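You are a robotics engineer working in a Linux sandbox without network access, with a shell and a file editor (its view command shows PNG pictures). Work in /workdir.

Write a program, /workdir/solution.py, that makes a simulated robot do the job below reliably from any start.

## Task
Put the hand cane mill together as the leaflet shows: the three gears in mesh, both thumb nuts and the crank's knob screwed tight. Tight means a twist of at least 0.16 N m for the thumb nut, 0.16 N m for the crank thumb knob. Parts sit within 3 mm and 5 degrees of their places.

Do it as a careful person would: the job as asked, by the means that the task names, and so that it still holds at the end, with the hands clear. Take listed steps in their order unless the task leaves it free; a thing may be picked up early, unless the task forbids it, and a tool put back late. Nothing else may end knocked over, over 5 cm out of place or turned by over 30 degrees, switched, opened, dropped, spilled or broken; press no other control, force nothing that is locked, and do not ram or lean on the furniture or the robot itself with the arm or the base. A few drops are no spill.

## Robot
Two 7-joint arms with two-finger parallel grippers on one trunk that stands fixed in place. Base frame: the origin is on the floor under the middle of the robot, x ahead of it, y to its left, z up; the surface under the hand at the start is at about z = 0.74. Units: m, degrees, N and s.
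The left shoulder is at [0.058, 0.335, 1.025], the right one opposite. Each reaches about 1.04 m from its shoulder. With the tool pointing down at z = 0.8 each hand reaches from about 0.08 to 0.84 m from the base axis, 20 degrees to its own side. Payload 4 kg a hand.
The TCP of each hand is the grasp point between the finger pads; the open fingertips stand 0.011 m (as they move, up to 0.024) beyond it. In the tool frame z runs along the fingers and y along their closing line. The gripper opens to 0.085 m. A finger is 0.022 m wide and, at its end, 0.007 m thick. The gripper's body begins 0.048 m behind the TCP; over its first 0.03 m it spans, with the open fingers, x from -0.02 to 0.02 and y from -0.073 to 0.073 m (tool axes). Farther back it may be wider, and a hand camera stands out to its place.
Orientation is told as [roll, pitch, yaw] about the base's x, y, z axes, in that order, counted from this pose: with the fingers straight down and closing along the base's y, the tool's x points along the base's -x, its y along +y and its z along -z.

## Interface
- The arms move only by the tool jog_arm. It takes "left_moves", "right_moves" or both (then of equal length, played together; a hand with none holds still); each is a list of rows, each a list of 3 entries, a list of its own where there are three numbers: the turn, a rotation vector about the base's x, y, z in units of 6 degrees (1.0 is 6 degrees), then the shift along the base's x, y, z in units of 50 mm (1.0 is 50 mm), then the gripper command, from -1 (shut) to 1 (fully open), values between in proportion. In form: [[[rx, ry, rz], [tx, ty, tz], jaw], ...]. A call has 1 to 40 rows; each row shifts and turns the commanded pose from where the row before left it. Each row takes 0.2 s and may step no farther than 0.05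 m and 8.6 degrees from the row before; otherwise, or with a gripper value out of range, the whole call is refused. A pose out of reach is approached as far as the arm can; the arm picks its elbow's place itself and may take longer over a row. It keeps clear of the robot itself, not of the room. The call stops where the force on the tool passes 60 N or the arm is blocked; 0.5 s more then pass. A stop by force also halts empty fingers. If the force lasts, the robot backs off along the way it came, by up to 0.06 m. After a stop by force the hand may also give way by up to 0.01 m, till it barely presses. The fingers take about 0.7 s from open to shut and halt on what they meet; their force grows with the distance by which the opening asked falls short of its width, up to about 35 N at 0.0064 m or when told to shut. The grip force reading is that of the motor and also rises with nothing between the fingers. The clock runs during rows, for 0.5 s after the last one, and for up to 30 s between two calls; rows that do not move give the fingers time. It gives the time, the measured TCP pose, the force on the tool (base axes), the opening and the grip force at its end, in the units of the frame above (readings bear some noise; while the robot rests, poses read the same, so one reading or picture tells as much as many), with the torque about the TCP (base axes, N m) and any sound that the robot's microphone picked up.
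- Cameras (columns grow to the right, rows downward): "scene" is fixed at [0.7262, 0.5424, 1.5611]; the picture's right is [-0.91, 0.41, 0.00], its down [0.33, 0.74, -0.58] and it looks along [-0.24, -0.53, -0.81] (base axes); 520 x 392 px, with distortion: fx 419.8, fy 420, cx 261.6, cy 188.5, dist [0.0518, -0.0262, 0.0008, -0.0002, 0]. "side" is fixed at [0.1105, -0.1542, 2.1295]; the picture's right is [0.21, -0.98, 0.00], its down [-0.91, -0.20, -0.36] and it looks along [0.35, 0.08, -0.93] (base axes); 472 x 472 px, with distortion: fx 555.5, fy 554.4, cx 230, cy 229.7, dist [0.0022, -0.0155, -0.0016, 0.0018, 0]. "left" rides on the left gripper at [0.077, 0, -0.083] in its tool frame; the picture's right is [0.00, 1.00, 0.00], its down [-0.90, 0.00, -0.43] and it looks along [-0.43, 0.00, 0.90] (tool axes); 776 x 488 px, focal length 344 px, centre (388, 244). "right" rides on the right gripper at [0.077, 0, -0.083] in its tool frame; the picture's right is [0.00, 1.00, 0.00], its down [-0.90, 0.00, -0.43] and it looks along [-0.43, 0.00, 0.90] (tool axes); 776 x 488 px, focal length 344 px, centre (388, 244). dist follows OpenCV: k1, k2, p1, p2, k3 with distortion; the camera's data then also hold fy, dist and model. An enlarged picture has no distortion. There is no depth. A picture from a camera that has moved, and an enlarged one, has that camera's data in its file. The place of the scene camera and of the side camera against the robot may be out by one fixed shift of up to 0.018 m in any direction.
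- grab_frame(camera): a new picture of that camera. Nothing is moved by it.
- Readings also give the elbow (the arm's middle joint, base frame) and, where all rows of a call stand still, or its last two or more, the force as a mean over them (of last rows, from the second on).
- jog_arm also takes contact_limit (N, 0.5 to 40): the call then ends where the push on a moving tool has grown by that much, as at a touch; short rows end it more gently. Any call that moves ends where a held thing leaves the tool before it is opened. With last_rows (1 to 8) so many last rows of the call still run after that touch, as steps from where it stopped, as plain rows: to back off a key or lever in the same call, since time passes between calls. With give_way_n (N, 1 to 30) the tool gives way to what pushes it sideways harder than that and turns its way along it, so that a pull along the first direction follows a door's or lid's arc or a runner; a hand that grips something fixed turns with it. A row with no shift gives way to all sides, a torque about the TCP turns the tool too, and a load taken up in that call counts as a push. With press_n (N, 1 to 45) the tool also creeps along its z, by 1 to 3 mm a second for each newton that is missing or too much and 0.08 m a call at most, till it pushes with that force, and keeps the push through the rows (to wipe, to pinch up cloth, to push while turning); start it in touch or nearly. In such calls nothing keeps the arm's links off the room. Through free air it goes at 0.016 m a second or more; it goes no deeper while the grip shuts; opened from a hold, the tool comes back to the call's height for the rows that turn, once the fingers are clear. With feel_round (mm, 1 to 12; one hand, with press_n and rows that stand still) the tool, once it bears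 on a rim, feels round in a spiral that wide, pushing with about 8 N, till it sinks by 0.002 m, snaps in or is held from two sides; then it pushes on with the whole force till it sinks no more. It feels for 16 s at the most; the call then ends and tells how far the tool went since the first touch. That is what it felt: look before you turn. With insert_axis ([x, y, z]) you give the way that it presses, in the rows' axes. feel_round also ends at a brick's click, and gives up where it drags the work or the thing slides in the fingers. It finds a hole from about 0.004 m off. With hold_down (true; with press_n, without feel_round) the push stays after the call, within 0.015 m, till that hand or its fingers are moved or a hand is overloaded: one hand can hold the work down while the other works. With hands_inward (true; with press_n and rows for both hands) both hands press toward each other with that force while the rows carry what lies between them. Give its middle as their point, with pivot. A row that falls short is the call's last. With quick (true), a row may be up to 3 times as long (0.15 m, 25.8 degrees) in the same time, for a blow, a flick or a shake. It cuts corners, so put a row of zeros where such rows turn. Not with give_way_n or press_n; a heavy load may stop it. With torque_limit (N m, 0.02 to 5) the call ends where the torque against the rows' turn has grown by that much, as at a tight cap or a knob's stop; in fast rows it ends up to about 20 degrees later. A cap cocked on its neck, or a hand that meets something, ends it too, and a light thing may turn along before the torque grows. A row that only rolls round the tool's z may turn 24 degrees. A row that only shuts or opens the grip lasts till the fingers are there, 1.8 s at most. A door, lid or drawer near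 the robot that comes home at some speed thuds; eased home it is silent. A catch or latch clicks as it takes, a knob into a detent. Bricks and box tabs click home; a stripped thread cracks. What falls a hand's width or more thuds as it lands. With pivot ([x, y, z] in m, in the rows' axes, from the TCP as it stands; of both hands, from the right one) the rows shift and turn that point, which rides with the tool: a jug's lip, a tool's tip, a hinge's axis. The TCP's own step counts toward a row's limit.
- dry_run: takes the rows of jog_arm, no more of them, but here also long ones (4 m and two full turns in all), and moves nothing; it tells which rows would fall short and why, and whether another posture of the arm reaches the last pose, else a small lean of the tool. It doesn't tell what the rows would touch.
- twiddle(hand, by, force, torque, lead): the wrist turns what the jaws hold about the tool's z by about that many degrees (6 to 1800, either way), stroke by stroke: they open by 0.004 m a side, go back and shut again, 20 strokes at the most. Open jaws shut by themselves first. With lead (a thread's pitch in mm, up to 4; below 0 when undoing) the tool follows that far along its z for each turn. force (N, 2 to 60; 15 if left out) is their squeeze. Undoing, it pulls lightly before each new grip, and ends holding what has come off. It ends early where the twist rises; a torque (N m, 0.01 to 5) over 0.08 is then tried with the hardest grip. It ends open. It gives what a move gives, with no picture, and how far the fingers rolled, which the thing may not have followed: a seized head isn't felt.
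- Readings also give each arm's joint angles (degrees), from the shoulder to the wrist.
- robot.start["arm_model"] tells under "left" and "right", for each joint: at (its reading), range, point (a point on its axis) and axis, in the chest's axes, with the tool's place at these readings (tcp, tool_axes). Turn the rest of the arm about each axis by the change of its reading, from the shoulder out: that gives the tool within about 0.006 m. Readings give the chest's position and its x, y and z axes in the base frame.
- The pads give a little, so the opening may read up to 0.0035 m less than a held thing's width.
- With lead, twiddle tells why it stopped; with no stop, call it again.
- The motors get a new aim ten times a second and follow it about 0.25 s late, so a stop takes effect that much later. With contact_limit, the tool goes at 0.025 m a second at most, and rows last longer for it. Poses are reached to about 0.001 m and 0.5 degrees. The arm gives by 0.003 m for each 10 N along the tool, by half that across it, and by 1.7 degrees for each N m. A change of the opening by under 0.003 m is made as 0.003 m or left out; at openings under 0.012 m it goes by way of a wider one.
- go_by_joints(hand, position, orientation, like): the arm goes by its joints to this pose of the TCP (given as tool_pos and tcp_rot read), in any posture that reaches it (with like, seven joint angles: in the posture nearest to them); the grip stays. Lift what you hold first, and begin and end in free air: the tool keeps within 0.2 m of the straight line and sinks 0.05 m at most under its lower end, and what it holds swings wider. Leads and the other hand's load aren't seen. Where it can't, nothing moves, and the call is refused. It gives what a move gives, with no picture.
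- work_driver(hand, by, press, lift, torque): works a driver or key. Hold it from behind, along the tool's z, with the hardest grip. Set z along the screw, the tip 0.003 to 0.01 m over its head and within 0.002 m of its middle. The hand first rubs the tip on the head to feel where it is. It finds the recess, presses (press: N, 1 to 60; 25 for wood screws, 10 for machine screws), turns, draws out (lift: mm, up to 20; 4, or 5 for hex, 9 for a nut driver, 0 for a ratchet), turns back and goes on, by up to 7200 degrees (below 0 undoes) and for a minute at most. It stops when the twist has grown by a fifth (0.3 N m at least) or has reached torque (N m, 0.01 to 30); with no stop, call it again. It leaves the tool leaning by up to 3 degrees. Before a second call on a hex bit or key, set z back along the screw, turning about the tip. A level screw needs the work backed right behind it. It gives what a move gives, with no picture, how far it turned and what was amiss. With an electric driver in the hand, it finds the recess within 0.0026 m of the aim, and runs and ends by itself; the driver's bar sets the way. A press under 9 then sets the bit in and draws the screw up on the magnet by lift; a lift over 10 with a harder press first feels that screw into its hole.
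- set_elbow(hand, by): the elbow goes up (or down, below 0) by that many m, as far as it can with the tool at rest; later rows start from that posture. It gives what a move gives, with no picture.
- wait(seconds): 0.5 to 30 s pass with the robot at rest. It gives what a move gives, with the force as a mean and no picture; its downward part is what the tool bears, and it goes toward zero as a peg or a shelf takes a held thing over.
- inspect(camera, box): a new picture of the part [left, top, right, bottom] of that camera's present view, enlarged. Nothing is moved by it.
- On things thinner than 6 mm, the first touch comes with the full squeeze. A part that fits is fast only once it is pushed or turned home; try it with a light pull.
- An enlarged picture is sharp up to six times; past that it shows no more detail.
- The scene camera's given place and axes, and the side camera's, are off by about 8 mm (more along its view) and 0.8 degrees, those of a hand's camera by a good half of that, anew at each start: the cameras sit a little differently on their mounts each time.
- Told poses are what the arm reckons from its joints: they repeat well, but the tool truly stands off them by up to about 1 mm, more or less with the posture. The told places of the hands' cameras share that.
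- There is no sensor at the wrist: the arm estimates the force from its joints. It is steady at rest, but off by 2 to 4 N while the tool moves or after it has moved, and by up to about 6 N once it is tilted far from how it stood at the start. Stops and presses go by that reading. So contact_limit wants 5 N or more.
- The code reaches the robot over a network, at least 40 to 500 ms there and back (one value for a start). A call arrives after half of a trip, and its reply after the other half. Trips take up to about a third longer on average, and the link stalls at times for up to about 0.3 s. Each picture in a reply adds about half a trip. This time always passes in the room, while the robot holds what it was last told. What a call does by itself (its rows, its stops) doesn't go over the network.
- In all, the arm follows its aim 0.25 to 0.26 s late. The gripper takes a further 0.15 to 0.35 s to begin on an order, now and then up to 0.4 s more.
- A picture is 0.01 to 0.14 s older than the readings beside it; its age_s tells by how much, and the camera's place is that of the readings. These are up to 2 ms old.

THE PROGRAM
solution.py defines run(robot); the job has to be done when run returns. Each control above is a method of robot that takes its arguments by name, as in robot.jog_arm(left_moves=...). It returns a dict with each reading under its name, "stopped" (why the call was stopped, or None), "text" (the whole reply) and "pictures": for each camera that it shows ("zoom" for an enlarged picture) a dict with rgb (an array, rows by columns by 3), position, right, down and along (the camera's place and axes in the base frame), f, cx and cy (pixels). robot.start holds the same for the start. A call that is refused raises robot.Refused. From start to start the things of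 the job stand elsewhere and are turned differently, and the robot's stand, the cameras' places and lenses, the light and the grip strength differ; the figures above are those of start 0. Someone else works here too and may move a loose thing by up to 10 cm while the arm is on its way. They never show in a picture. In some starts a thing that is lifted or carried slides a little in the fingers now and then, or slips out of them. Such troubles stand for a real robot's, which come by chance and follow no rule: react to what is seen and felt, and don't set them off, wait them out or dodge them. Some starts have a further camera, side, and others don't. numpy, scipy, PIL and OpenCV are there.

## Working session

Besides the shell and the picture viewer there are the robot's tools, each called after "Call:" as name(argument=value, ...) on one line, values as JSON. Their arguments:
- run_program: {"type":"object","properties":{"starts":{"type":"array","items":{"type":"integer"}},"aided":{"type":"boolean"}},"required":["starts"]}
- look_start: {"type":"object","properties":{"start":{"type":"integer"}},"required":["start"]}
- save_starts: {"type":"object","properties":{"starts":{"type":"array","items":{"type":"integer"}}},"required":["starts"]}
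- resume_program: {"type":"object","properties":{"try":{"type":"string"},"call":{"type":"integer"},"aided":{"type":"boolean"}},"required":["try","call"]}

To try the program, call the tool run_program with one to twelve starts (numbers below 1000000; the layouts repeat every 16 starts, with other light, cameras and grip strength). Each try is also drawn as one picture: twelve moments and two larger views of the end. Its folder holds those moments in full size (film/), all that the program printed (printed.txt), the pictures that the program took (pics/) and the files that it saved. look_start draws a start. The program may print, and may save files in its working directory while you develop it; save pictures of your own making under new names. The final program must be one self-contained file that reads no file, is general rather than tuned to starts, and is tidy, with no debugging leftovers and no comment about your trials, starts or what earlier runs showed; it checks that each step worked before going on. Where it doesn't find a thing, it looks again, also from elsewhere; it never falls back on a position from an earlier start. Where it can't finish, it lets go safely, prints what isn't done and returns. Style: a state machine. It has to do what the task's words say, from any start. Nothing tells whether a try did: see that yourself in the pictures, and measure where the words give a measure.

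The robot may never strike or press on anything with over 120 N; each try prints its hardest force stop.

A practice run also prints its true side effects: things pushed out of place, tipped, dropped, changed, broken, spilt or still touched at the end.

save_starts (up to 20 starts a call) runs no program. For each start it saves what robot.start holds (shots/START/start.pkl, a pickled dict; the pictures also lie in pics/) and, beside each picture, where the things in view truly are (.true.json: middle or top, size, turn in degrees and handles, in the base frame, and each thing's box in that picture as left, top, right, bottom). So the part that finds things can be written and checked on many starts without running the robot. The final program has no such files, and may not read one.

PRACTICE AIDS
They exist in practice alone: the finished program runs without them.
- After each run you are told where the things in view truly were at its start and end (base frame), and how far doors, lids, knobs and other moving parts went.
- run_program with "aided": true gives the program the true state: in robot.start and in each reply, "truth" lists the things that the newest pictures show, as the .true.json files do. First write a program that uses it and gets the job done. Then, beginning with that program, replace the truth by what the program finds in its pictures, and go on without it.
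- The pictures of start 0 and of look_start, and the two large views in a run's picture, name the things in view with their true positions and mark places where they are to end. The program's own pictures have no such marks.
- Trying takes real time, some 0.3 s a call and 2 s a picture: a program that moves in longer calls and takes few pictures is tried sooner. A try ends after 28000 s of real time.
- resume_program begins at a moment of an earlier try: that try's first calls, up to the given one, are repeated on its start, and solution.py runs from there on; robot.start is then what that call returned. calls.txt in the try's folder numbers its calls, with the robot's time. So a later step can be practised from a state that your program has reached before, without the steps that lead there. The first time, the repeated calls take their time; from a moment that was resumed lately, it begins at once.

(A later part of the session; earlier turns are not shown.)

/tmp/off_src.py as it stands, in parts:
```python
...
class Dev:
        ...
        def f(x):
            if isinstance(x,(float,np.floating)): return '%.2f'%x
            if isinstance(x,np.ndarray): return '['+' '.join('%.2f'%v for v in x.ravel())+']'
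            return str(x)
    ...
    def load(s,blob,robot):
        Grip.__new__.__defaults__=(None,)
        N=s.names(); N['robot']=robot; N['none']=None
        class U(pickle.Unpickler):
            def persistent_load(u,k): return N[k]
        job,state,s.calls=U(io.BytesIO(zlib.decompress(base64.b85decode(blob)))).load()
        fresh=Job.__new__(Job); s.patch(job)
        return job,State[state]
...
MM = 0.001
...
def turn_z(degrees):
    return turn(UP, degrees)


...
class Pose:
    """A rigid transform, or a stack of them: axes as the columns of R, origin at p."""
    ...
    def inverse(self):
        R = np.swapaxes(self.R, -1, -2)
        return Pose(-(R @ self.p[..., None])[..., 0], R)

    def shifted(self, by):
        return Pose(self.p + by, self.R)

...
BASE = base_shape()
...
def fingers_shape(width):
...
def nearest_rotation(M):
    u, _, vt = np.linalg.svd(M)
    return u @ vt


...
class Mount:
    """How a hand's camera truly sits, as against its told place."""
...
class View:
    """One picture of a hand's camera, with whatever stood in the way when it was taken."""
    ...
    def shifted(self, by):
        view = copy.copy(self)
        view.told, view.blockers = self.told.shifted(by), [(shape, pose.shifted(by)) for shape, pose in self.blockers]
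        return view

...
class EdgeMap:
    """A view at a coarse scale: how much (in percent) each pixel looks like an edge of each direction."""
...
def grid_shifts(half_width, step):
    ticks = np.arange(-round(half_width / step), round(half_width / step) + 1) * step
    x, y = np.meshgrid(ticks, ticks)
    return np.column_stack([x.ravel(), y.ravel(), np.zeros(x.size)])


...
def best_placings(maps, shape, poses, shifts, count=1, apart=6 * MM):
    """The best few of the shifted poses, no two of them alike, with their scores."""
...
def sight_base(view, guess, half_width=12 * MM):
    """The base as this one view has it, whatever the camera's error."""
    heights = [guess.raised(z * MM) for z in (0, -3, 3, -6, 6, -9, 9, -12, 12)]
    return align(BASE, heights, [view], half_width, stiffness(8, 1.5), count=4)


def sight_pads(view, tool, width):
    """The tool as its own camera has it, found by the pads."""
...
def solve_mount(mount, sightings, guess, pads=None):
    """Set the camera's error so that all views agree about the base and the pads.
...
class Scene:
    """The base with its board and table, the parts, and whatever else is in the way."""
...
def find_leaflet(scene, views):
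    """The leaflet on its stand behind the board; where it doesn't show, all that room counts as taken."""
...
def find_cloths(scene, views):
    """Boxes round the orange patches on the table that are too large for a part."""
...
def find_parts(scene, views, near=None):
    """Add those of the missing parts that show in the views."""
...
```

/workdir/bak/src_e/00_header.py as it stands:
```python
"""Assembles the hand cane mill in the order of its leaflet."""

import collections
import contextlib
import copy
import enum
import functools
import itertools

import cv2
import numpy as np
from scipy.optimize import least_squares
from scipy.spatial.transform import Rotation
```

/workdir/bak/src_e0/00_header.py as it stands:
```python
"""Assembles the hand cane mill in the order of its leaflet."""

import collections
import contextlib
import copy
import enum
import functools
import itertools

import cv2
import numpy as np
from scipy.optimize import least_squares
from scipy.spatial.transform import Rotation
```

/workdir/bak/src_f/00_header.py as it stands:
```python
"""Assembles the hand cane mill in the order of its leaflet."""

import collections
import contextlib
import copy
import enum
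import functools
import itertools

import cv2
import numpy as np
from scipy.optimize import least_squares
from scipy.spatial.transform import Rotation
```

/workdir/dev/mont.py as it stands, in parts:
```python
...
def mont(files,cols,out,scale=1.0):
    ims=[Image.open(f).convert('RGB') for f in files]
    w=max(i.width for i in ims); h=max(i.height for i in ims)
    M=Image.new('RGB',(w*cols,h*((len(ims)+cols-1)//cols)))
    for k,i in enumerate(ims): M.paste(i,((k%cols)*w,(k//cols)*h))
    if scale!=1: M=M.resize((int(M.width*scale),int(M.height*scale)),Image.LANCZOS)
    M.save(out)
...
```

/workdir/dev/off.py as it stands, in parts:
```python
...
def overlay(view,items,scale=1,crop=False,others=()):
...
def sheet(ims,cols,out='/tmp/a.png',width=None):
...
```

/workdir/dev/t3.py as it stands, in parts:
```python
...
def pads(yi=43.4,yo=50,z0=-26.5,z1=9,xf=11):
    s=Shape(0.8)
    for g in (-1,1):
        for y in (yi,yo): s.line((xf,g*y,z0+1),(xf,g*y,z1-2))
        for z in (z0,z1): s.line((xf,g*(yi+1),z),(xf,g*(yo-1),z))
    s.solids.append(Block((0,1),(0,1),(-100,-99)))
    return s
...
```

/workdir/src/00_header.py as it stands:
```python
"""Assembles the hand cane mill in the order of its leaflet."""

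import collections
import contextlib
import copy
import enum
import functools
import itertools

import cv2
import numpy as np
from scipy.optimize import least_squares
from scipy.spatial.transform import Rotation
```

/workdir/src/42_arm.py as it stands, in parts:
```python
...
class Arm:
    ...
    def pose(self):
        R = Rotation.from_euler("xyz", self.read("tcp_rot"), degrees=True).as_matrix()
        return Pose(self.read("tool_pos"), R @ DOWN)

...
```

```bash
cd /workdir; cat dev/mont.py | head -40; cat dev/off.py; ls runs/024_start139/pics/*.png | xargs -n1 basename | sed 's/.png//' | tr '\n' ' ' | cut -c1-2500; cat src/30_vision.py | sed -n 1,110p
```

```text
import sys,glob
from PIL import Image
def mont(files,cols,out,scale=1.0):
    ims=[Image.open(f).convert('RGB') for f in files]
    w=max(i.width for i in ims); h=max(i.height for i in ims)
    M=Image.new('RGB',(w*cols,h*((len(ims)+cols-1)//cols)))
    for k,i in enumerate(ims): M.paste(i,((k%cols)*w,(k//cols)*h))
    if scale!=1: M=M.resize((int(M.width*scale),int(M.height*scale)),Image.LANCZOS)
    M.save(out)
if __name__=='__main__':
    import os; os.path.exists('/tmp/a.png') and os.remove('/tmp/a.png')
    d,cols,scale=sys.argv[1],int(sys.argv[2]),float(sys.argv[3])
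    al=sorted(f for f in glob.glob(d+'/pics/*.png') if '/000_' not in f); fs=[al[int(n)] for n in sys.argv[4:]]
    mont(fs,cols,'/tmp/a.png',scale)
import sys,glob,os,types,zlib,base64,json
import numpy as np
np.set_printoptions(precision=3,suppress=True,linewidth=160)
src=''
for f in sorted(glob.glob('/workdir/src/*.py')):
    src+=open(f).read()
    if f.endswith('00_header.py'): src+=open('/workdir/dev/devlib.py').read()
open('/tmp/off_src.py','w').write(src)
exec(compile(src,'/tmp/off_src.py','exec'))
DEV.f=sys.stdout; DEV.show=lambda *a,**k:None
from PIL import Image
def state(run,call):
    job,st=DEV.load(base64.b85encode(zlib.compress(open(f'/workdir/runs/{run}/s{call:04d}.pkl','rb').read())),None); return job
def overlay(view,items,scale=1,crop=False,others=()):
    im=cv2.resize(view.rgb,None,fx=scale,fy=scale,interpolation=cv2.INTER_CUBIC).copy(); U=[]
    for s,pose in items:
        P,T=view.visible_edges(s,pose,others)
        uv=(view.project(pose(P))+0.5)*scale-0.5; U.append(uv)
        for u in uv: cv2.circle(im,(int(round(u[0]*8)),int(round(u[1]*8))),5,(255,0,255),-1,cv2.LINE_AA,3)
    if crop and sum(map(len,U)):
        U=np.vstack(U); a=np.maximum(U.min(0)-25,0).astype(int); b=(U.max(0)+25).astype(int); im=im[a[1]:b[1],a[0]:b[0]]
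    return im
def sheet(ims,cols,out='/tmp/a.png',width=None):
    rows=[]
    for i in range(0,len(ims),cols):
        r=ims[i:i+cols]; h=max(x.shape[0] for x in r)
        rows.append(np.hstack([np.pad(x,((0,h-x.shape[0]),(0,2),(0,0))) for x in r]))
    w=max(r.shape[1] for r in rows)
    M=np.vstack([np.pad(r,((0,2),(0,w-r.shape[1]),(0,0))) for r in rows])
    if width and M.shape[1]>width: M=cv2.resize(M,None,fx=width/M.shape[1],fy=width/M.shape[1],interpolation=cv2.INTER_AREA)
    Image.fromarray(M).save(out)
000_left 000_right 000_scene 000_side 008_right 010_zoom 015_zoom 019_zoom 023_zoom 026_right 030_right 034_right 038_right 044_right 047_right 051_right 054_right 058_right 063_zoom 068_zoom 071_zoom 075_zoom 078_left 082_left 085_left 089_left 095_left 098_left 1002_left 1005_left 1008_left 1012_left 1015_left 1018_left 1021_left 1026_right 1029_right 1032_right 1037_right 1042_right 1045_right 1048_right 104_left 1051_right 1054_right 1058_zoom 1059_right 1062_zoom 1063_right 1067_zoom 1073_zoom 1076_zoom 1077_zoom 1079_zoom 107_left 1104_zoom 1108_zoom 1109_right 1112_zoom 1113_right 1117_zoom 111_left 1122_zoom 1126_zoom 1127_zoom 1128_zoom 1130_zoom 1138_zoom 1145_left 1148_left 114_left 1151_left 1154_left 1157_left 1160_left 1165_right 1168_right 1171_right 1176_right 117_left 1181_right 1184_right 1187_right 1190_right 1193_right 1200_zoom 1201_left 1204_zoom 1205_left 1215_right 1218_right 121_left 1221_right 1226_left 1229_left 1232_left 1237_left 1242_left 1245_left 1250_right 1253_right 1256_right 1261_right 1265_right 1268_right 126_right 1271_right 1274_right 1277_right 1284_left 1287_left 1290_left 1293_left 1296_left 1299_left 1304_right 1307_right 130_right 1310_right 1313_right 1316_right 1319_right 1322_right 1325_right 1328_right 133_right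 139_right 144_right 147_right 151_right 154_right 157_right 162_zoom 163_right 166_zoom 167_right 172_zoom 177_zoom 181_zoom 182_zoom 184_zoom 190_zoom 195_zoom 196_right 199_zoom 200_right 204_zoom 210_zoom 213_zoom 214_zoom 216_zoom 233_zoom 240_zoom 241_left 244_zoom 245_left 250_zoom 255_zoom 268_zoom 269_right 272_zoom 273_right 277_zoom 282_zoom 286_zoom 287_zoom 289_zoom 309_zoom 314_zoom 315_right 329_zoom 330_right 345_zoom 346_right 360_zoom 361_right 376_zoom 377_right 391_zoom 392_right 398_zoom 399_right 410_left 413_left 422_left 428_left 431_left 434_left 437_left 440_left 443_left 448_right 452_right 455_right 460_right 465_right 468_right 471_right 474_right 477_right 482_zoom 483_right 486_zoom 487_right 497_left 501_left 506_left 509_left 512_left 515_left 520_left 526_left 529_left 534_right 537_right 540_right 545_right 548_right 551_right 555_right 558_right 561_right 567_zoom 568_right 571_zoom 572_right 577_zoom 582_zoom 585_zoom 586_zoom 588_zoom 607_zoom 612_zoom 613_right 616_zoom 617_right 621_zoom 626_zoom 629_zoom 630_zoom 632_zoom 639_zoom 646_zoom 647_left 650_zoom 651_left 655_zoom 660_zoom 671_left 674_left 677_left 681_left 684_left 687_left 690_left 693_left 696_le
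# ---------------------------------------------------------------- fitting shapes to pictures

GRAIN = 64
HSV_STEPS = np.float32([360, 1, 1]) / 255


def nearest_rotation(M):
    u, _, vt = np.linalg.svd(M)
    return u @ vt


def sample(image, uv, interpolation=cv2.INTER_LINEAR):
    """The image's values at points given as an array of shape (rows, columns, 2)."""
    return cv2.remap(image, np.ascontiguousarray(uv, np.float32), None, interpolation)


class Tint:
    """A range of colours: a hue with its spread (degrees), and ranges of saturation and brightness."""

    def __init__(self, hue=0, spread=360, saturation=(0, 1), value=(0, 1)):
        self.hue, self.spread, self.saturation, self.value = hue, spread, saturation, value

    def match(self, hsv):
        hue, *levels = np.moveaxis(hsv * HSV_STEPS, -1, 0)
        match = np.clip(3 - 2 * np.abs(wrap(hue - self.hue)) / self.spread, 0, 1)
        for level, (low, high) in zip(levels, (self.saturation, self.value)):
            match = match * np.clip(1 + np.minimum(level - low, high - level) / 0.1, 0, 1)
        return match.astype(np.float32)


class Mount:
    """How a hand's camera truly sits, as against its told place."""

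    def __init__(self):
        self.error = Pose()


class View:
    """One picture of a hand's camera, with whatever stood in the way when it was taken."""

    def __init__(self, picture, mount, blockers=()):
        self.rgb, self.mount, self.blockers = picture["rgb"], mount, list(blockers)
        axes = np.column_stack([picture["right"], picture["down"], picture["along"]])
        self.told = Pose(picture["position"], nearest_rotation(axes))
        self.f, self.centre = picture["f"], np.array([picture["cx"], picture["cy"]]) - 0.5
        self.size, self.mask = np.array(self.rgb.shape[1::-1]), None

    @property
    def camera(self):
        return self.told @ self.mount.error

    def slopes(self):
        """Colour gradients along the picture's columns and rows, in GRAIN units to its grain."""
        tones = cv2.GaussianBlur(np.sqrt(self.rgb.astype(np.float32) + 12), (0, 0), 0.9)
        gx, gy = cv2.Sobel(tones, -1, 1, 0), cv2.Sobel(tones, -1, 0, 1)
        grain = max(float(np.median(np.linalg.norm(gx[::4, ::4], axis=2))), 0.2)
        return [np.round(slope * (GRAIN / grain)).astype(np.int16) for slope in (gx, gy)]

    def hsv(self):
        smooth = cv2.GaussianBlur(self.rgb.astype(np.float32) + 3, (0, 0), 0.8)
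        return np.round(cv2.cvtColor(smooth / 258, cv2.COLOR_RGB2HSV) / HSV_STEPS).astype(np.uint8)

    def shifted(self, by):
        view = copy.copy(self)
        view.told, view.blockers = self.told.shifted(by), [(shape, pose.shifted(by)) for shape, pose in self.blockers]
        return view

    def tinted(self, tint):
        """This view with only those edges left that border on the given colours."""
        if tint is None:
            return self
        mask = cv2.dilate(tint.match(self.hsv), np.ones((7, 7)))
        slopes = [(slope * mask[..., None]).astype(np.int16) for slope in self.slopes]
        view = copy.copy(self)
        view.mask, view.slopes = mask, slopes
        return view

    def project(self, P):
        C = self.camera.local(P)
        return self.centre + self.f * C[..., :2] / np.maximum(C[..., 2:], 1e-4)

    def inside(self, uv, margin=3):
        return ((uv > margin) & (uv < self.size - 1 - margin)).all(-1)

    def on_level(self, uv, z):
        """The points at height z that show at these pixels."""
        camera = self.camera
        xy = (np.asarray(uv, float) - self.centre) / self.f
        rays = np.concatenate([xy, np.ones_like(xy[..., :1])], -1) @ camera.R.T
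        return camera.p + rays * ((z - camera.p[2]) / np.minimum(rays[..., 2:], -1e-6))

    def shows(self, P, others=()):
        """Which of the points are in the picture and not behind something."""
        seen, eye = self.inside(self.project(P)), self.camera.p
        for shape, pose in self.blockers + list(others):
            if not seen.any():
                break
            rays, to_middle = unit(P[seen] - eye), pose(shape.middle) - eye
            if np.linalg.norm(np.cross(rays, to_middle), axis=1).min() < shape.radius:
                seen[seen] = ~shape.hides(pose.local(P[seen]), pose.local(eye))
        return seen

    def visible_edges(self, shape, pose, others=()):
        points, tangents = shape.edges(pose.local(self.camera.p))
        seen = self.shows(pose(points), [(shape, pose), *others])
        return points[seen], tangents[seen]
```

```bash
cd /workdir/dev; P=../runs/024_start139/pics; python3 -c "
import mont
n='010_zoom 015_zoom 019_zoom 023_zoom 063_zoom 068_zoom 071_zoom 075_zoom 314_zoom 329_zoom 345_zoom 360_zoom 376_zoom 391_zoom 398_zoom 482_zoom 486_zoom 567_zoom 1200_zoom 1204_zoom'.split()
mont.mont(['$P/%s.png'%k for k in n],4,'/tmp/a.png',0.45)"; cat ../src/36_kinds.py; cat ../src/44_planning.py
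```

```text
# ---------------------------------------------------------------- kinds of part and the leaflet's steps

Grip = collections.namedtuple("Grip", "tool hold width cost opening")
ALL_ROUND = range(0, 360, 15)
ANY_PITCH = sorted({sign * pitch for sign in (-1, 1)
                    for pitch in (0, 4, 7, 10, 15, 22, 30, 38, 45, 60, 75, 90, 105, 120, 135, 150, 165, 180)})[1:]
SMALL_PITCH = (0, -5, 5, -10, 10, -20, 20)
SIDEWAYS = (-105, -90, -75, -60, 60, 75, 90, 105)
SIDE_ROOM, LEAST_SIDE_ROOM = 5, 2.5
LETTING_GO = 3


def grips(point, width, depth, spins=ALL_ROUND, pitches=ANY_PITCH, rolls=(0,), cost=0):
    """Ways to pinch a part at a point, with the fingertips reaching past it by depth (mm).

    A pitch turns the tool about its closing line; a roll has the pads meet the faces askew.
    """
    found, point = [], np.array(point) * MM
    for spin, pitch, roll in itertools.product(spins, pitches, rolls):
        R = turn_z(spin) @ turn((0, 1, 0), pitch) @ DOWN
        tool = Pose(point + R[:, 2] * (depth - tip_reach(width)) * MM, R).turned(turn(R[:, 0], roll), point)
        found.append(Grip(tool, tool.inverse(), width, cost + 2 * abs(roll), width + 2 * SIDE_ROOM))
    return found


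class Looks:
    """How a kind of part shows when it lies about.

    rests: the tilts (degrees) in which it lies on a level top; leans: further tilts, against an edge
    spins: the turns about its own axis that a search has to tell apart
    faint: whether its edges have to be picked out by its colour
    """

    def __init__(self, tint, rests, leans, spins=(0,), faint=False):
        self.tint, self.rests, self.leans, self.spins = tint, rests, leans, spins
        self.edge_tint = tint if faint else None


class Kind:
    """One kind of part.

    period: the turn about its axis after which it looks the same (0 for a round part)
    drop: from how far above its seat (mm) it may be let go
    margin: how far the hands keep away from it while it lies about (mm)
    """

    def __init__(self, name, shape, count, looks, grips, period=0, drop=0, margin=2.5, heavy=False):
        self.name, self.shape, self.count, self.looks, self.grips = name, shape, count, looks, grips
        self.period, self.drop, self.margin, self.heavy = period, drop, margin, heavy
        self.tools = Pose.stack([grip.tool for grip in grips])
        self.holds = Pose.stack([grip.hold for grip in grips])
        self.costs = np.array([grip.cost for grip in grips], float)

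    @functools.lru_cache(maxsize=None)
    def admits(self, index):
        """Whether the part leaves the opened gripper room to come to this grip."""
        grip = self.grips[index]
        skin = gripper_shape(grip.opening).skin
        if any(self.shape.distance(grip.tool.backed(d * MM)(skin)).min() < MM for d in (0, 20)):
            return False
        return self.shape.distance(grip.hold.inverse()(gripper_shape(grip.width).skin)).min() > -0.7 * MM


def roller_grips(square_middle):
    """By the square, by the neck, across the drum, or by the drum's two end faces."""
    lengthwise = Pose((0, 0, 46 * MM), turn((1, 0, 0), 90))
    by_ends = [grip._replace(tool=lengthwise @ grip.tool, hold=grip.hold @ lengthwise.inverse())
               for grip in grips((0, 0, 0), 60, -9.5, (0, 180), range(0, 360, 10), cost=16)]
    return (grips((0, 0, square_middle), 10, 7, range(0, 360, 90), cost=4) + grips((0, 0, 84), 14, 5)
            + grips((0, 0, 47), 44, 12, cost=6) + grips((0, 0, 47), 44, 7, range(0, 360, 10), SIDEWAYS, cost=12)
            + by_ends)


RED, GREEN, ORANGE = Tint(3, 18, (0.3, 1)), Tint(138, 25, (0.3, 1)), Tint(28, 14, (0.6, 1))
BRASS, STEEL, BLACK = Tint(38, 22, (0.3, 1)), Tint(saturation=(0, 0.2), value=(0.3, 1)), Tint(value=(0, 0.33))
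ROLLER_LOOKS = Looks(STEEL, (0, 90), (74, 82, 98, 106))
THUMB_LEANS = (15, 30, 45, 60, 75, 90, 120, 145, 165)

GUIDE = Kind("cane guide", guide_shape(), 1, Looks(RED, (0, 90), (60, 75, 105, 120), faint=True),
             grips((0, 0, 53), 6, 8, (0, 180)) + grips((0, 0, 48), 32, 8, (90, 270), cost=6)
             + grips((0, 0, 11), 6, 8, (0, 180), cost=15)
             + [grip for z in (31, 14, 48) for depth in (2, 0.7)
                for grip in grips((0, 0, z), 32, depth, (90, 270), cost=21 - 3 * depth + 0.2 * abs(z - 31))],
             period=180, drop=2)
BUSH = Kind("bronze bush", bush_shape(), 3, Looks(BRASS, (0, 180, 70, 90), (18, 36, 54, 112, 135, 160)),
            grips((0, 0, 15.5), 28, 6) + grips((0, 0, 15.5), 28, 2.5, cost=5) + grips((0, 0, 5.5), 20, 3.5, cost=8),
            drop=5)
SHORT_ROLLER = Kind("short roller", roller_shape(110), 2, ROLLER_LOOKS, roller_grips(100), 90, 3, 5, heavy=True)
LONG_ROLLER = Kind("long roller", roller_shape(122.5, 134), 1, ROLLER_LOOKS, roller_grips(110), 90, 3, 5, heavy=True)
SLEEVE = Kind("spacer sleeve", sleeve_shape(), 2, Looks(BLACK, (0, 90), (70, 80)),
              grips((0, 0, 58), 18, 9) + grips((0, 0, 35), 18, 7, cost=6) + grips((0, 0, 12), 18, 9, cost=6)
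              + [grip for z in (58, 35, 12) for grip in grips((0, 0, z), 18, 4, ALL_ROUND, SIDEWAYS, cost=18)],
              drop=12, margin=4)
BRIDGE = Kind("mill bridge", bridge_shape(), 1, Looks(GREEN, (0,), (8, 16), (0, 90, 180, 270)),
              grips((0, 0, 5), 58, 4.5, (90, 270), SMALL_PITCH, (0, -4, 4, -7, 7, -10, 10))
              + grips((0, 0, 5), 58, 2, (90, 270), SMALL_PITCH, (0, -4, 4), cost=10),
              period=360, drop=6)
NUT = Kind("thumb nut", thumb_shape(14.8, 8, 4, 14, 4.3), 2, Looks(STEEL, (0, 180), THUMB_LEANS),
           grips((0, 0, 9), 30, 6) + grips((0, 0, 9), 30, 2, cost=8))
GEAR = Kind("brass gear", gear_shape(), 3, Looks(BRASS, (0, 180), (14, 28, 45, 90, 145, 165), (0, 7.5, 15, 22.5)),
            grips((0, 0, 16), 22, 4.5) + grips((0, 0, 16), 22, 1, cost=8)
            + grips((0, 0, 5), 54, 4, range(0, 360, 30), cost=20),
            period=90, drop=3)
CRANK = Kind("mill crank", crank_shape(), 1, Looks(STEEL, (0,), (15, 80, 95), (90, 270)),
             grips((0, 0, 6), 24, 4.5, (90, 270), SMALL_PITCH, (0, -4, 4))
             + grips((0, 28, 7), 16, 4, (90, 270), cost=20) + grips((0, -35, 7), 16, 4, (90, 270), cost=30)
             + grips((*HANDLE, 40), 18, 9, (0, 180), cost=40),
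             period=360, drop=2)
KNOB = Kind("crank thumb knob", thumb_shape(15.15, 8.5, 6, 18, 3.4), 1, Looks(BLACK, (0, 180), THUMB_LEANS),
            grips((0, 0, 12), 30, 6) + grips((0, 0, 12), 30, 2, cost=8))

ROLLERS, KEYED, THREADED = [LONG_ROLLER, SHORT_ROLLER], [GEAR, CRANK], [NUT, KNOB]
FAMILIES = ([BRIDGE], [GEAR], [GUIDE], [BUSH], [SLEEVE], ROLLERS, [CRANK], [KNOB], [NUT])
KINDS = [kind for family in FAMILIES for kind in family]
SQUARES = {SHORT_ROLLER: square_shape(110), LONG_ROLLER: square_shape(122.5, 134), GEAR: gear_bore_shape()}

# seat: the part's place on the base; entry: how far above it (mm) the part first meets the mill;
# period: the turn about its axis after which the seat is the same (0 where any turn will do).
Step = collections.namedtuple("Step", "kind seat entry period")

STEPS = (
    [Step(GUIDE, SLOT, 10, 180)]
    + [Step(BUSH, at_mm(*at, -11.5), 11.5, 0) for at in HOLES]
    + [Step(kind, at_mm(*at, -8), 16, 0) for kind, at in zip((SHORT_ROLLER, SHORT_ROLLER, LONG_ROLLER), HOLES)]
    + [Step(SLEEVE, at_mm(*at, 0), 98, 0) for at in STUDS]
    + [Step(BRIDGE, at_mm(0, 0, 70), 56, 360)]
    + [Step(NUT, at_mm(*at, 80), 18, 0) for at in STUDS]
    + [Step(GEAR, at_mm(*at, 82, yaw), entry, 90) for at, yaw, entry in zip(HOLES[::-1], (0, 24.5, 5.5), (44, 20, 20))]
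    + [Step(CRANK, at_mm(*HOLES[2], 104), 22, 360), Step(KNOB, at_mm(*HOLES[2], 116), 10, 0)]
)


# ---------------------------------------------------------------- planning moves and grips

STANDOFF = 80 * MM
HOVER = 12 * MM
PASSING_COST = 45
REGRIPPING_COST = 300

Placing = collections.namedtuple("Placing", "cost tool drop")
Taking = collections.namedtuple("Taking", "cost arm part grip")
Meeting = collections.namedtuple("Meeting", "cost grip pose")
NOWHERE = Placing(np.inf, None, 0)


def swept(width, poses):
    return np.vstack([pose(gripper_shape(min(width, FULL_OPENING)).skin) for pose in poses])


def lean_cost(tool):
    lean = angle_between(tool.axis, -UP)
    return np.where(lean < 70, 0.5 * lean + 1.5 * np.maximum(lean - 40, 0), np.inf)


def cheapest(bounds, evaluate, limit=np.inf, tries=400):
    """The best result of evaluate(index), trying the lowest bounds first while they can still win."""
    best = None
    for index in np.argsort(bounds)[:tries]:
        if bounds[index] >= limit:
            break
        result = evaluate(int(index))
        if result and result.cost < limit:
            best, limit = result, result.cost
    return best


def within_reach(arm, tool):
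    """The tool pose, drawn level toward the shoulder as far as the reach asks for."""
    inward = unit((arm.shoulder - tool.p) * [1, 1, 0])
    for _ in range(40):
        if arm.posture(tool)[0] > 0.01:
            break
        tool = tool.shifted(0.005 * inward)
    return tool


def most_upright(arm, tool, pivot):
    """The tool pose, swung about the pivot as near to straight down as the reach allows."""
    poses = between(tool, tool.turned(shortest_turn(tool.axis, -UP), pivot), np.linspace(1, 0, 21))
    return poses[int(np.argmax(np.minimum(arm.posture(poses)[0], 8 * MM)))]


def routes(scene, arm, goal):
    """Free ways to the goal, the lowest first: up, across and down again."""
    start, things = arm.aim, scene.things(arm.load) + [arm.other.body]
    skin = gripper_shape(arm.width).skin
    if arm.load:
        skin = np.vstack([skin, arm.hold(arm.load.shape.skin)])

    def room(a, b, extra_roll=0):
        P = np.vstack([pose(skin) for pose in leg(a, b, 0.015, 6.0, extra_roll, eased=False)])
        return min(thing.distance(P) for thing in things)

    def via(tool, height):
        return within_reach(arm, tool.raised(max(height - tool.p[2], 0)))

    low, high = sorted((start.p[2], goal.p[2]))
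    for height in [low, *np.arange(max(low + 0.02, high - 0.06), high + 0.3, 0.025)]:
        first, second = (start, goal) if height == low else (via(start, height), via(goal, height))
        extra_roll = arm.unwinding(first, second)
        if room(first, second, extra_roll) > 20 * MM and min(room(start, first), room(second, goal)) > 0:
            pace = (0.035, 7.0) if arm.load else (0.045, 8.0)
            yield leg(start, first, *pace) + leg(first, second, *pace, extra_roll) + leg(second, goal, *pace)


def travel(scene, arm, goal):
    distance, angle = arm.pose.gap(goal)
    if distance < 8 * MM and angle < 3:
        return arm.move(goal)
    for path in itertools.islice(routes(scene, arm, goal), 3):
        if arm.can_follow(path):
            return arm.follow(path)
    arm.shunned.append(goal)
    raise NoWay(f"the {arm.name} arm finds no way there")


def viewpoints(arm, target, distances, leans, aside=0.0):
    """Tool poses that aim the camera at the target, with the lean of the line of sight."""
    cameras = []
    for distance, lean, heading, roll in itertools.product(distances, leans, range(0, 360, 30), range(0, 360, 30)):
        if lean > 0 or heading == 0:
            R = turn(turn_z(heading)[1], lean) @ DOWN @ turn_z(roll)
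            cameras.append(Pose(target - R[:, 2] * distance, R @ turn((1, 0, 0), -aside)))
    return Pose.stack(cameras) @ arm.eye.inverse()


class Planner:
    """Finds the grips and tool poses that bring a part to its seat."""

    def __init__(self, scene, step):
        self.scene, self.step, self.kind = scene, step, step.kind
        self.seats = Pose.stack([(scene.base @ step.seat).spun(a) for a in range(0, 360, step.period or 15)])
        self.checked = {}

    # ---- placing

    def placing_strain(self, arm, tools):
        cost = lean_cost(tools) + np.maximum(arm.strain(tools), arm.strain(tools.raised(self.step.entry * MM + HOVER)))
        return cost + self.step_cost(tools)

    def step_cost(self, tools):
        if self.kind in THREADED:
            lean = angle_between(tools.axis, -UP)
            return np.where(lean < 10.5, 4 * lean, np.inf)
        return 0

    def placing_room(self, part, tool, width):
        """The cost of the crowding at the seat, and from how high the part has to be let go."""
        key = width, tuple(np.round(tool.p * 2000)), tuple(np.round(tool.R[:, 1:].ravel() * 100))
        if key not in self.checked:
            options = []
            for drop in sorted({0, self.kind.drop / 2, self.kind.drop}):
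                low = tool.raised(drop * MM)
                down = swept(width, [low.raised(h * self.step.entry * MM) for h in (0, 0.3, 0.6, 1)])
                away = swept(width + 2 * LETTING_GO, [low.backed(d * STANDOFF) for d in (0, 0.2, 0.5, 1)])
                options.append((crowding(np.vstack([down, away]), self.scene.things(part)) + drop, drop))
                if options[-1][0] < drop + 3:
                    break
            self.checked[key] = min(options)
        return self.checked[key]

    def placing(self, arm, part, hold, width, limit=np.inf, near=None):
        """The best way for this arm to seat the part as it holds it."""
        tools = self.seats @ hold.inverse()
        strains = self.placing_strain(arm, tools)
        if near is not None:
            strains = strains + 0.3 * angle_between(tools.R[..., 0], near.R[:, 0])

        def evaluate(k):
            cost, drop = self.placing_room(part, tools[k], width)
            return Placing(strains[k] + cost, tools[k], drop * MM)

        return cheapest(strains, evaluate, limit) or NOWHERE

    def placing_bounds(self, arm):
        if (arm, "bounds") not in self.checked:
            tools = self.seats[:, None] @ self.kind.holds.inverse()
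            self.checked[arm, "bounds"] = self.placing_strain(arm, tools).min(0)
        return self.checked[arm, "bounds"]

    # ---- taking

    def taking_bounds(self, arm, part):
        tools = part.pose @ self.kind.tools
        strains = [arm.strain(pose) for pose in (tools, tools.backed(STANDOFF), tools.raised(30 * MM))]
        return self.kind.costs + lean_cost(tools) + np.max(strains, 0) + self.sag(tools, part.pose)

    def sag(self, tools, poses):
        """A cost for how hard a heavy part's weight twists it about the closing line."""
        if not self.kind.heavy:
            return 0
        lever = (poses @ at_mm(z=47)).p - (tools @ at_mm(z=12)).p
        return 2500 * np.maximum(np.abs(dot(np.cross(lever, UP), tools.R[..., 1])) - 0.008, 0)

    def taking(self, arm, part, index, cost):
        """The grip with its crowding added to the cost, the jaws opened less where room is short."""
        if not self.kind.admits(index):
            return Taking(np.inf, arm, part, None)
        grip, things, options = self.kind.grips[index], self.scene.things(part), []
        tool = part.pose @ grip.tool
        up = swept(grip.width, [tool.raised(h * MM) for h in (0, 15, 35)])
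        for room, penalty in ((SIDE_ROOM, 0), (LEAST_SIDE_ROOM, 25)):
            if not options or options[0].cost > cost + penalty:
                grip = grip._replace(opening=int(grip.width + 2 * room))
                toward = swept(grip.opening, [tool.backed(d * STANDOFF) for d in (0, 0.2, 0.5, 1)])
                options.append(Taking(cost + penalty + crowding(np.vstack([toward, up]), things, 0.2), arm, part, grip))
        return min(options, key=lambda option: option.cost)

    def direct(self, arm, part, limit):
        """The best grip with which this arm both takes and seats the part."""
        bounds = self.taking_bounds(arm, part)

        def evaluate(k):
            grip = self.kind.grips[k]
            cost = bounds[k] + self.placing(arm, part, grip.hold, grip.width, limit - bounds[k]).cost
            return cost < limit and self.taking(arm, part, k, cost)

        return cheapest(bounds + self.placing_bounds(arm), evaluate, limit, 1500)

    # ---- passing a part from hand to hand

    def final_grips(self, arm, part):
        """The grips with which this arm can seat the part, with their costs, the best first."""
        if arm not in self.checked:
            bounds, found = self.kind.costs + self.placing_bounds(arm), []
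            for k in np.argsort(bounds)[:min(np.isfinite(bounds).sum(), 500)]:
                grip = self.kind.grips[k]
                cost = grip.cost + self.placing(arm, part, grip.hold, grip.width).cost
                if np.isfinite(cost) and self.kind.admits(int(k)):
                    found.append((cost, grip))
            self.checked[arm] = sorted(found, key=lambda entry: entry[0])
        return self.checked[arm]

    def meeting(self, giver, part, hold, width, limit=np.inf):
        """Where and how the other hand best takes the part from the giver."""
        held_by = Thing(gripper_shape(width), hold.inverse(), 2.0)
        opened = Thing(gripper_shape(min(width + 2 * LETTING_GO, FULL_OPENING)), hold.inverse(), 2.0)
        options = self.final_grips(giver.other, part)

        def evaluate(k):
            cost, grip = options[k]
            toward = swept(grip.opening, [grip.tool.backed(d * STANDOFF) for d in (0, 0.3, 1)])
            cost += crowding(toward, [held_by])
            if cost < limit:
                cost += crowding(swept(grip.width, [grip.tool]), [opened])
            place = cost < limit and self.meeting_place(giver, part, hold, width, grip)
            return place and Meeting(cost + place.cost, grip, place.pose)

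        return cheapest([cost for cost, _ in options], evaluate, limit)

    def meeting_place(self, giver, part, hold, width, grip):
        tools = meeting_tools(giver.side).shifted(self.scene.base.p * [1, 0, 1])
        poses = tools @ hold
        takers = poses @ grip.tool
        costs = 100 * (tools.p[:, 2] - self.scene.base.p[2]) + self.sag(tools, poses) + self.sag(takers, poses)
        for arm, stack in ((giver, tools), (giver.other, takers)):
            costs = costs + np.maximum(arm.strain(stack), arm.strain(stack.backed(STANDOFF)))
            costs = costs + 0.5 * np.maximum(angle_between(stack.axis, -UP) - 75, 0)

        def evaluate(k):
            P = np.vstack([swept(w, [tool, tool.backed(STANDOFF)])
                           for w, tool in ((width, tools[k]), (grip.opening, takers[k]))]
                          + [poses[k](part.shape.skin)])
            free = all(thing.distance(P) > 25 * MM for thing in self.scene.things(part))
            return free and Meeting(costs[k] - 10, grip, poses[k])

        return cheapest(costs - 10, evaluate, tries=40)

    def relayed(self, arm, part, limit):
        """The best grip with which this arm takes the part to pass it on."""
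        options = limit > PASSING_COST and self.final_grips(arm.other, part)
        if not options:
            return None
        bounds = self.taking_bounds(arm, part) + PASSING_COST
        takings = [self.taking(arm, part, int(k), bounds[k]) for k in np.argsort(bounds)[:300]
                   if bounds[k] + options[0][0] < limit]

        def evaluate(k):
            cost, _, _, grip = takings[k]
            meeting = self.meeting(arm, part, grip.hold, grip.width, limit - cost)
            return meeting and Taking(cost + meeting.cost, arm, part, grip)

        return cheapest([taking.cost + options[0][0] + 10 for taking in takings], evaluate, limit, 14)

    def anyhow(self, arm, part, limit):
        """The best grip with which this arm takes the part to set it down in a better place."""
        bounds = self.taking_bounds(arm, part) + REGRIPPING_COST
        return cheapest(bounds, lambda k: self.taking(arm, part, k, bounds[k]), limit)

    def best_taking(self, arms, parts):
        best = None
        for plan, part, arm in itertools.product((self.direct, self.relayed, self.anyhow), parts, arms):
            best = plan(arm, part, best.cost if best else 3 * REGRIPPING_COST) or best
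        return best


def in_the_way(scene, arms, step, part):
    """The loose part that keeps the hands from this one, if there is one."""
    def distance(other):
        return np.linalg.norm(other.middle - part.middle)

    for other in sorted(scene.without(part).loose(*KINDS), key=distance)[:4]:
        planner = Planner(scene.without(other), step)
        if any(planner.anyhow(arm, part, 2 * REGRIPPING_COST) for arm in arms):
            return other
    return None


def setting_down(scene, arm):
    """A tool pose that rests the arm's load on a free place, upright if that can be."""
    part, kind = arm.load, arm.load.kind
    x, y = np.meshgrid(np.arange(-300, 0, 30), np.arange(-300, 360, 30))
    spots = np.column_stack([x.ravel(), y.ravel(), np.where(x.ravel() > BOARD_TOP.x[0], BOARD_TOP.z, TABLE_TOP.z)])
    spots = scene.base(spots[np.abs(spots[:, 0] - BOARD_TOP.x[0]) > kind.shape.radius / MM + 5] * MM)
    upper = [thing for thing in scene.things(part) if thing not in (scene.table, scene.board)]
    room = -scene.depth(spots + UP * 10 * MM, upper) - kind.shape.radius
    spots, room = spots[room > 15 * MM], room[room > 15 * MM]
    rests = [attitudes(kind, tilt)[0].spun(spin) for tilt in kind.looks.rests
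             for spin in (range(0, 360, 30) if tilt % 180 and kind.period != 180 else (0,))]
    penalties = np.repeat([40 * (rest.tilt > 1) for rest in rests] + [150], 12)
    rests = [at_mm(yaw=yaw) @ rest for rest in rests + [resting(kind.shape, part.pose.R)] for yaw in range(0, 360, 30)]
    tools = Pose.stack(rests) @ arm.hold.inverse()
    tools = Pose(tools.p + spots[:, None], np.broadcast_to(tools.R, (len(spots), *tools.R.shape)))
    costs = (lean_cost(tools) + np.maximum(arm.strain(tools), arm.strain(tools.backed(STANDOFF)))
             + penalties + 600 * np.maximum(0.08 - room, 0)[:, None] + 60 * np.abs(spots[:, 1:2] - scene.base.p[1]))

    def evaluate(k):
        tool = tools[np.unravel_index(k, costs.shape)]
        P = swept(arm.span + 2 * LETTING_GO, [tool.backed(d * STANDOFF) for d in (0, 0.5, 1)])
        cost = min(crowding(P + UP * drop * MM, scene.things(part)) + 10 * drop for drop in (0, 3, 8))
        return Placing(costs.flat[k] + cost, tool, 0)

    return cheapest(costs.ravel(), evaluate, tries=1500) or NOWHERE


def pressing(scene, arm, bush, top):
    """A tool pose that sets the shut fingertips flat on the top of a bush."""
    tools = Pose.stack([Pose(top, turn_z(yaw) @ turn((0, 1, 0), pitch) @ DOWN).backed(tip_reach(0) * MM)
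                        for yaw in ALL_ROUND for pitch in (0, 4, -4)])
    bounds = (20 * lean_cost(tools) + np.maximum(arm.strain(tools), arm.strain(tools.backed(STANDOFF)))
              + 0.05 * angle_between(tools.R[..., 0], arm.pose.R[:, 0]))

    def evaluate(k):
        P = swept(0, [tools[k].raised(d * STANDOFF) for d in (0, 0.2, 0.5)])
        return Placing(bounds[k] + crowding(P, scene.things(bush)), tools[k], 0)

    return cheapest(bounds, evaluate) or NOWHERE


def peeking(arm, tool, target):
    """The tool pose, moved aside as far as its camera needs to see the target past the load."""
    P = Pose(target)(Rod(10, -12, 8).skin(5 * MM))

    def cost(pose):
        eye, blockers = pose(arm.eye.p), [(arm.load.shape, pose @ arm.hold), (fingers_shape(arm.width), pose)]
        hidden = np.any([shape.hides(place.local(P), place.local(eye)) for shape, place in blockers], 0)
        return 100 * hidden.mean() + 200 * tool.gap(pose)[0] + min(arm.strain(pose), 1000) / 4

    asides = itertools.product((0, -30), (0, 25, -25, 50, -50))
    return min((within_reach(arm, tool.shifted(tool.R[:, :2] @ aside * [MM, MM, 0])) for aside in asides), key=cost)


def steadying(scene, arm, crank, knob_seat):
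    """A tool pose that pinches the crank's counterweight, clear of the hand that turns the knob."""
    options = grips((*COUNTERWEIGHT, 14), 31, 7, pitches=(-90, -80, -70, -60, 60, 70, 80, 90))
    tools = crank.pose @ Pose.stack([grip.tool for grip in options])
    things = scene.things(crank) + [Thing(TURNING_HAND, knob_seat, 6)]
    across = 0.5 * np.abs(angle_between(tools.R[..., 1], crank.pose.R[:, 1]) - 90)
    bounds = across + np.maximum(arm.strain(tools), arm.strain(tools.backed(STANDOFF)))

    def evaluate(k):
        P = swept(31 + 2 * SIDE_ROOM, [tools[k].backed(d * STANDOFF) for d in (0, 0.3, 1)])
        return Placing(bounds[k] + crowding(P, things), tools[k], 0)

    return cheapest(bounds, evaluate) or NOWHERE


@functools.lru_cache(maxsize=None)
def meeting_tools(side):
    """Poses in which a hand may hold a part out to the other, before the base and above its top."""
    spots = list(itertools.product((-0.22, -0.15), (-0.08, 0.04), (0.11, 0.16, 0.22)))
    turns = [turn_z(side * heading) @ turn((1, 0, 0), -side * lean) @ DOWN @ turn_z(roll)
             for heading in (0, 30) for lean in range(0, 91, 15) for roll in range(0, 360, 30)]
    return Pose.stack([Pose(spot, R) for spot in spots for R in turns])
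```

View /tmp/a.png

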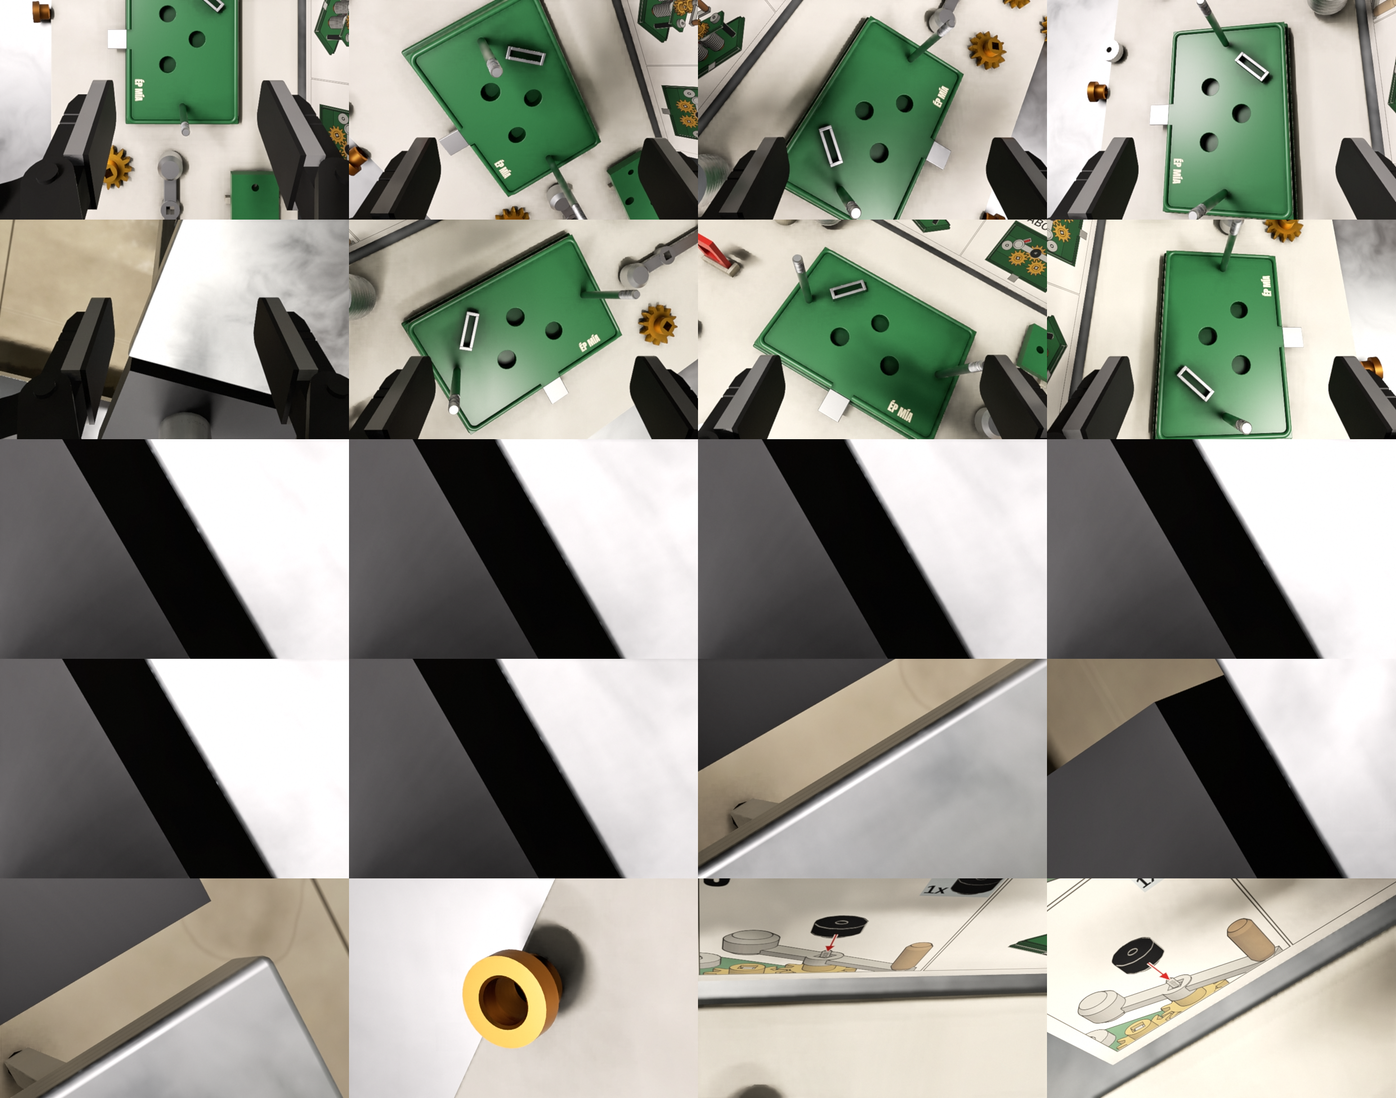

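```bash
cd /workdir/dev; cat > rp.py <<'E'
# offline replay from the pictures of a final-build run
from off import *
EYE=Pose((0.077,0,-0.083),nearest_rotation(np.column_stack([[0,1,0],[-0.9,0,-0.43],[-0.43,0,0.9]])))
def pics(run):
    fs=[os.path.basename(f)[:-4] for f in glob.glob(f'/workdir/runs/{run}/pics/*.png') if '/000_' not in f]
    return sorted(fs,key=lambda n:int(n.split('_')[0]))
def view(run,name,mount,width=85):
    j=json.load(open(f'/workdir/runs/{run}/pics/{name}.json')); j['rgb']=np.array(Image.open(f'/workdir/runs/{run}/pics/{name}.png').convert('RGB'))
    v=View(j,mount); v.tool=v.told@EYE.inverse(); v.blockers=[(fingers_shape(width),v.tool)]; v.name=name
    return v
def explore(run):
    names=pics(run); v=view(run,names[0],Mount())
    x,y=0.62,-0.17
    poses=[Pose((x,y,.77),turn_z(yaw)) for yaw in range(-180,180,3)]
    pl=best_placings([EdgeMap(v,0.4,2.5*MM)],BASE,poses,grid_shifts(0.24,0.005),3,0.03)
    fit=max((sight_base(v,p) for _,p in pl),key=lambda f:f.support); base=Pose((*fit.pose.p[:2],.77),turn_z(fit.pose.yaw))
    k=1; views=[]; mounts={}; bias={}
    for side in('right','left'):
        m=mounts[side]=Mount(); z=[]
        while names[k].endswith('zoom'): z.append(names[k]); k+=1
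        v=view(run,z[0],m,55); pads=sight_pads(v,v.tool,55.); S=[]
        for n in z[1:]:
            w=view(run,n,m); f=sight_base(w,base)
            if f.support>.45: S.append((w,f.pose))
        seen,d=solve_mount(m,S,base,None); print(side,pads.support,m.error.p*1000,seen.p,seen.yaw,d)
        if side=='right': base=seen
        bias[side]=seen.p-base.p
        for i in range(9 if side=='right' else 6): views.append(view(run,names[k],m).shifted(-bias[side])); k+=1
    return base,views,mounts,bias,names[k:]
if __name__=='__main__':
    run=sys.argv[1]; base,views,mounts,bias,rest=explore(run)
    scene=Scene(base); scene.clutter=[find_leaflet(scene,views),*find_cloths(scene,views)]
    find_parts(scene,views)
    sheet([overlay(v,[(t.shape,t.pose) for t in scene.parts+scene.clutter]) for v in views],4,width=1800)
E
time python3 rp.py 024_start139
```

```text
right 0.7900839601530486 [-5.603 -1.152  6.247] [ 0.629 -0.182  0.77 ] 0.684693764006322 1.0591534442662505
left 0.8686075813901372 [-4.206 -1.168  4.412] [ 0.628 -0.18   0.77 ] 0.09338116024867998 0.9503302052849067
0 0s leaflet 0.66 [161.29 0.23 -28.14] 0.15
0 0s cloth [-52.50 -527.50] 185.00 195.00 90.00
0 0s   search mill bridge False [np.float64(0.34), np.float64(0.32), np.float64(0.24), np.float64(0.21), np.float64(0.21), np.float64(0.2), np.float64(0.16), np.float64(0.1)]
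0 0s found mill bridge 0.34 [719.97 -445.84 762.26] tilt 2.78
0 0s   search brass gear False [np.float64(0.24), np.float64(0.24), np.float64(0.24), np.float64(0.23), np.float64(0.23), np.float64(0.2), np.float64(0.16), np.float64(0.11), np.float64(0.1), np.float64(0.1), np.float64(0.07), np.float64(0.0)]
0 0s   search brass gear True [np.float64(0.28), np.float64(0.28), np.float64(0.27), np.float64(0.23), np.float64(0.22), np.float64(0.17), np.float64(0.16), np.float64(0.16), np.float64(0.16), np.float64(0.16), np.float64(0.14), np.float64(0.13)]
0 0s found brass gear 0.28 [448.77 -444.41 755.44] tilt 12.84
0 0s   search cane guide False [np.float64(0.57), np.float64(0.26), np.float64(0.03), np.float64(0.02), np.float64(0.01), np.float64(0.0), np.float64(0.0), np.float64(0.0)]
0 0s found cane guide 0.57 [619.29 18.43 779.45] tilt 0.16
0 0s   search bronze bush False [np.float64(0.73), np.float64(0.73), np.float64(0.65), np.float64(0.42), np.float64(0.36), np.float64(0.31), np.float64(0.28), np.float64(0.22), np.float64(0.16), np.float64(0.14), np.float64(0.13), np.float64(0.11)]
0 0s found bronze bush 0.73 [542.97 208.69 757.41] tilt 0.02
0 0s found bronze bush 0.65 [461.40 194.62 757.64] tilt 0.08
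0 0s found bronze bush 0.42 [448.73 -147.17 751.25] tilt 69.87
0 0s   search spacer sleeve False [np.float64(0.85), np.float64(0.85), np.float64(0.66), np.float64(0.46), np.float64(0.29), np.float64(0.24), np.float64(0.21), np.float64(0.21), np.float64(0.2), np.float64(0.2), np.float64(0.14)]
0 0s found spacer sleeve 0.85 [621.55 196.81 783.43] tilt 0.12
0 0s found spacer sleeve 0.66 [722.74 50.95 783.82] tilt 0.25
0 0s   search long roller False [np.float64(0.5), np.float64(0.49), np.float64(0.44), np.float64(0.43), np.float64(0.42), np.float64(0.38), np.float64(0.38), np.float64(0.37), np.float64(0.36), np.float64(0.22), np.float64(0.22), np.float64(0.22)]
0 0s found short roller 0.50 [732.31 274.38 761.77] tilt 90.01
0 0s found long roller 0.49 [718.24 122.86 815.37] tilt 0.06
0 0s found short roller 0.42 [745.11 -51.01 803.92] tilt 0.46
0 0s   search mill crank False [np.float64(0.38), np.float64(0.08), np.float64(0.0), np.float64(0.0), np.float64(0.0), np.float64(0.0), np.float64(0.0), np.float64(0.0)]
0 0s found mill crank 0.38 [614.63 -401.87 775.79] tilt 0.16
0 0s   search crank thumb knob False [np.float64(0.37), np.float64(0.19), np.float64(0.16), np.float64(0.14), np.float64(0.14), np.float64(0.11), np.float64(0.09), np.float64(0.08)]
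0 0s found crank thumb knob 0.37 [640.43 -522.11 756.89] tilt 0.10
0 0s   search thumb nut False [np.float64(0.46), np.float64(0.44), np.float64(0.42), np.float64(0.33), np.float64(0.25), np.float64(0.09), np.float64(0.0), np.float64(0.0), np.float64(0.0), np.float64(0.0), np.float64(0.0)]
0 0s found thumb nut 0.46 [531.95 -1.20 755.21] tilt 0.15
0 0s found thumb nut 0.42 [465.13 -91.90 754.99] tilt 0.06
real	1m24.272s
user	1m24.490s
sys	0m0.656s
```

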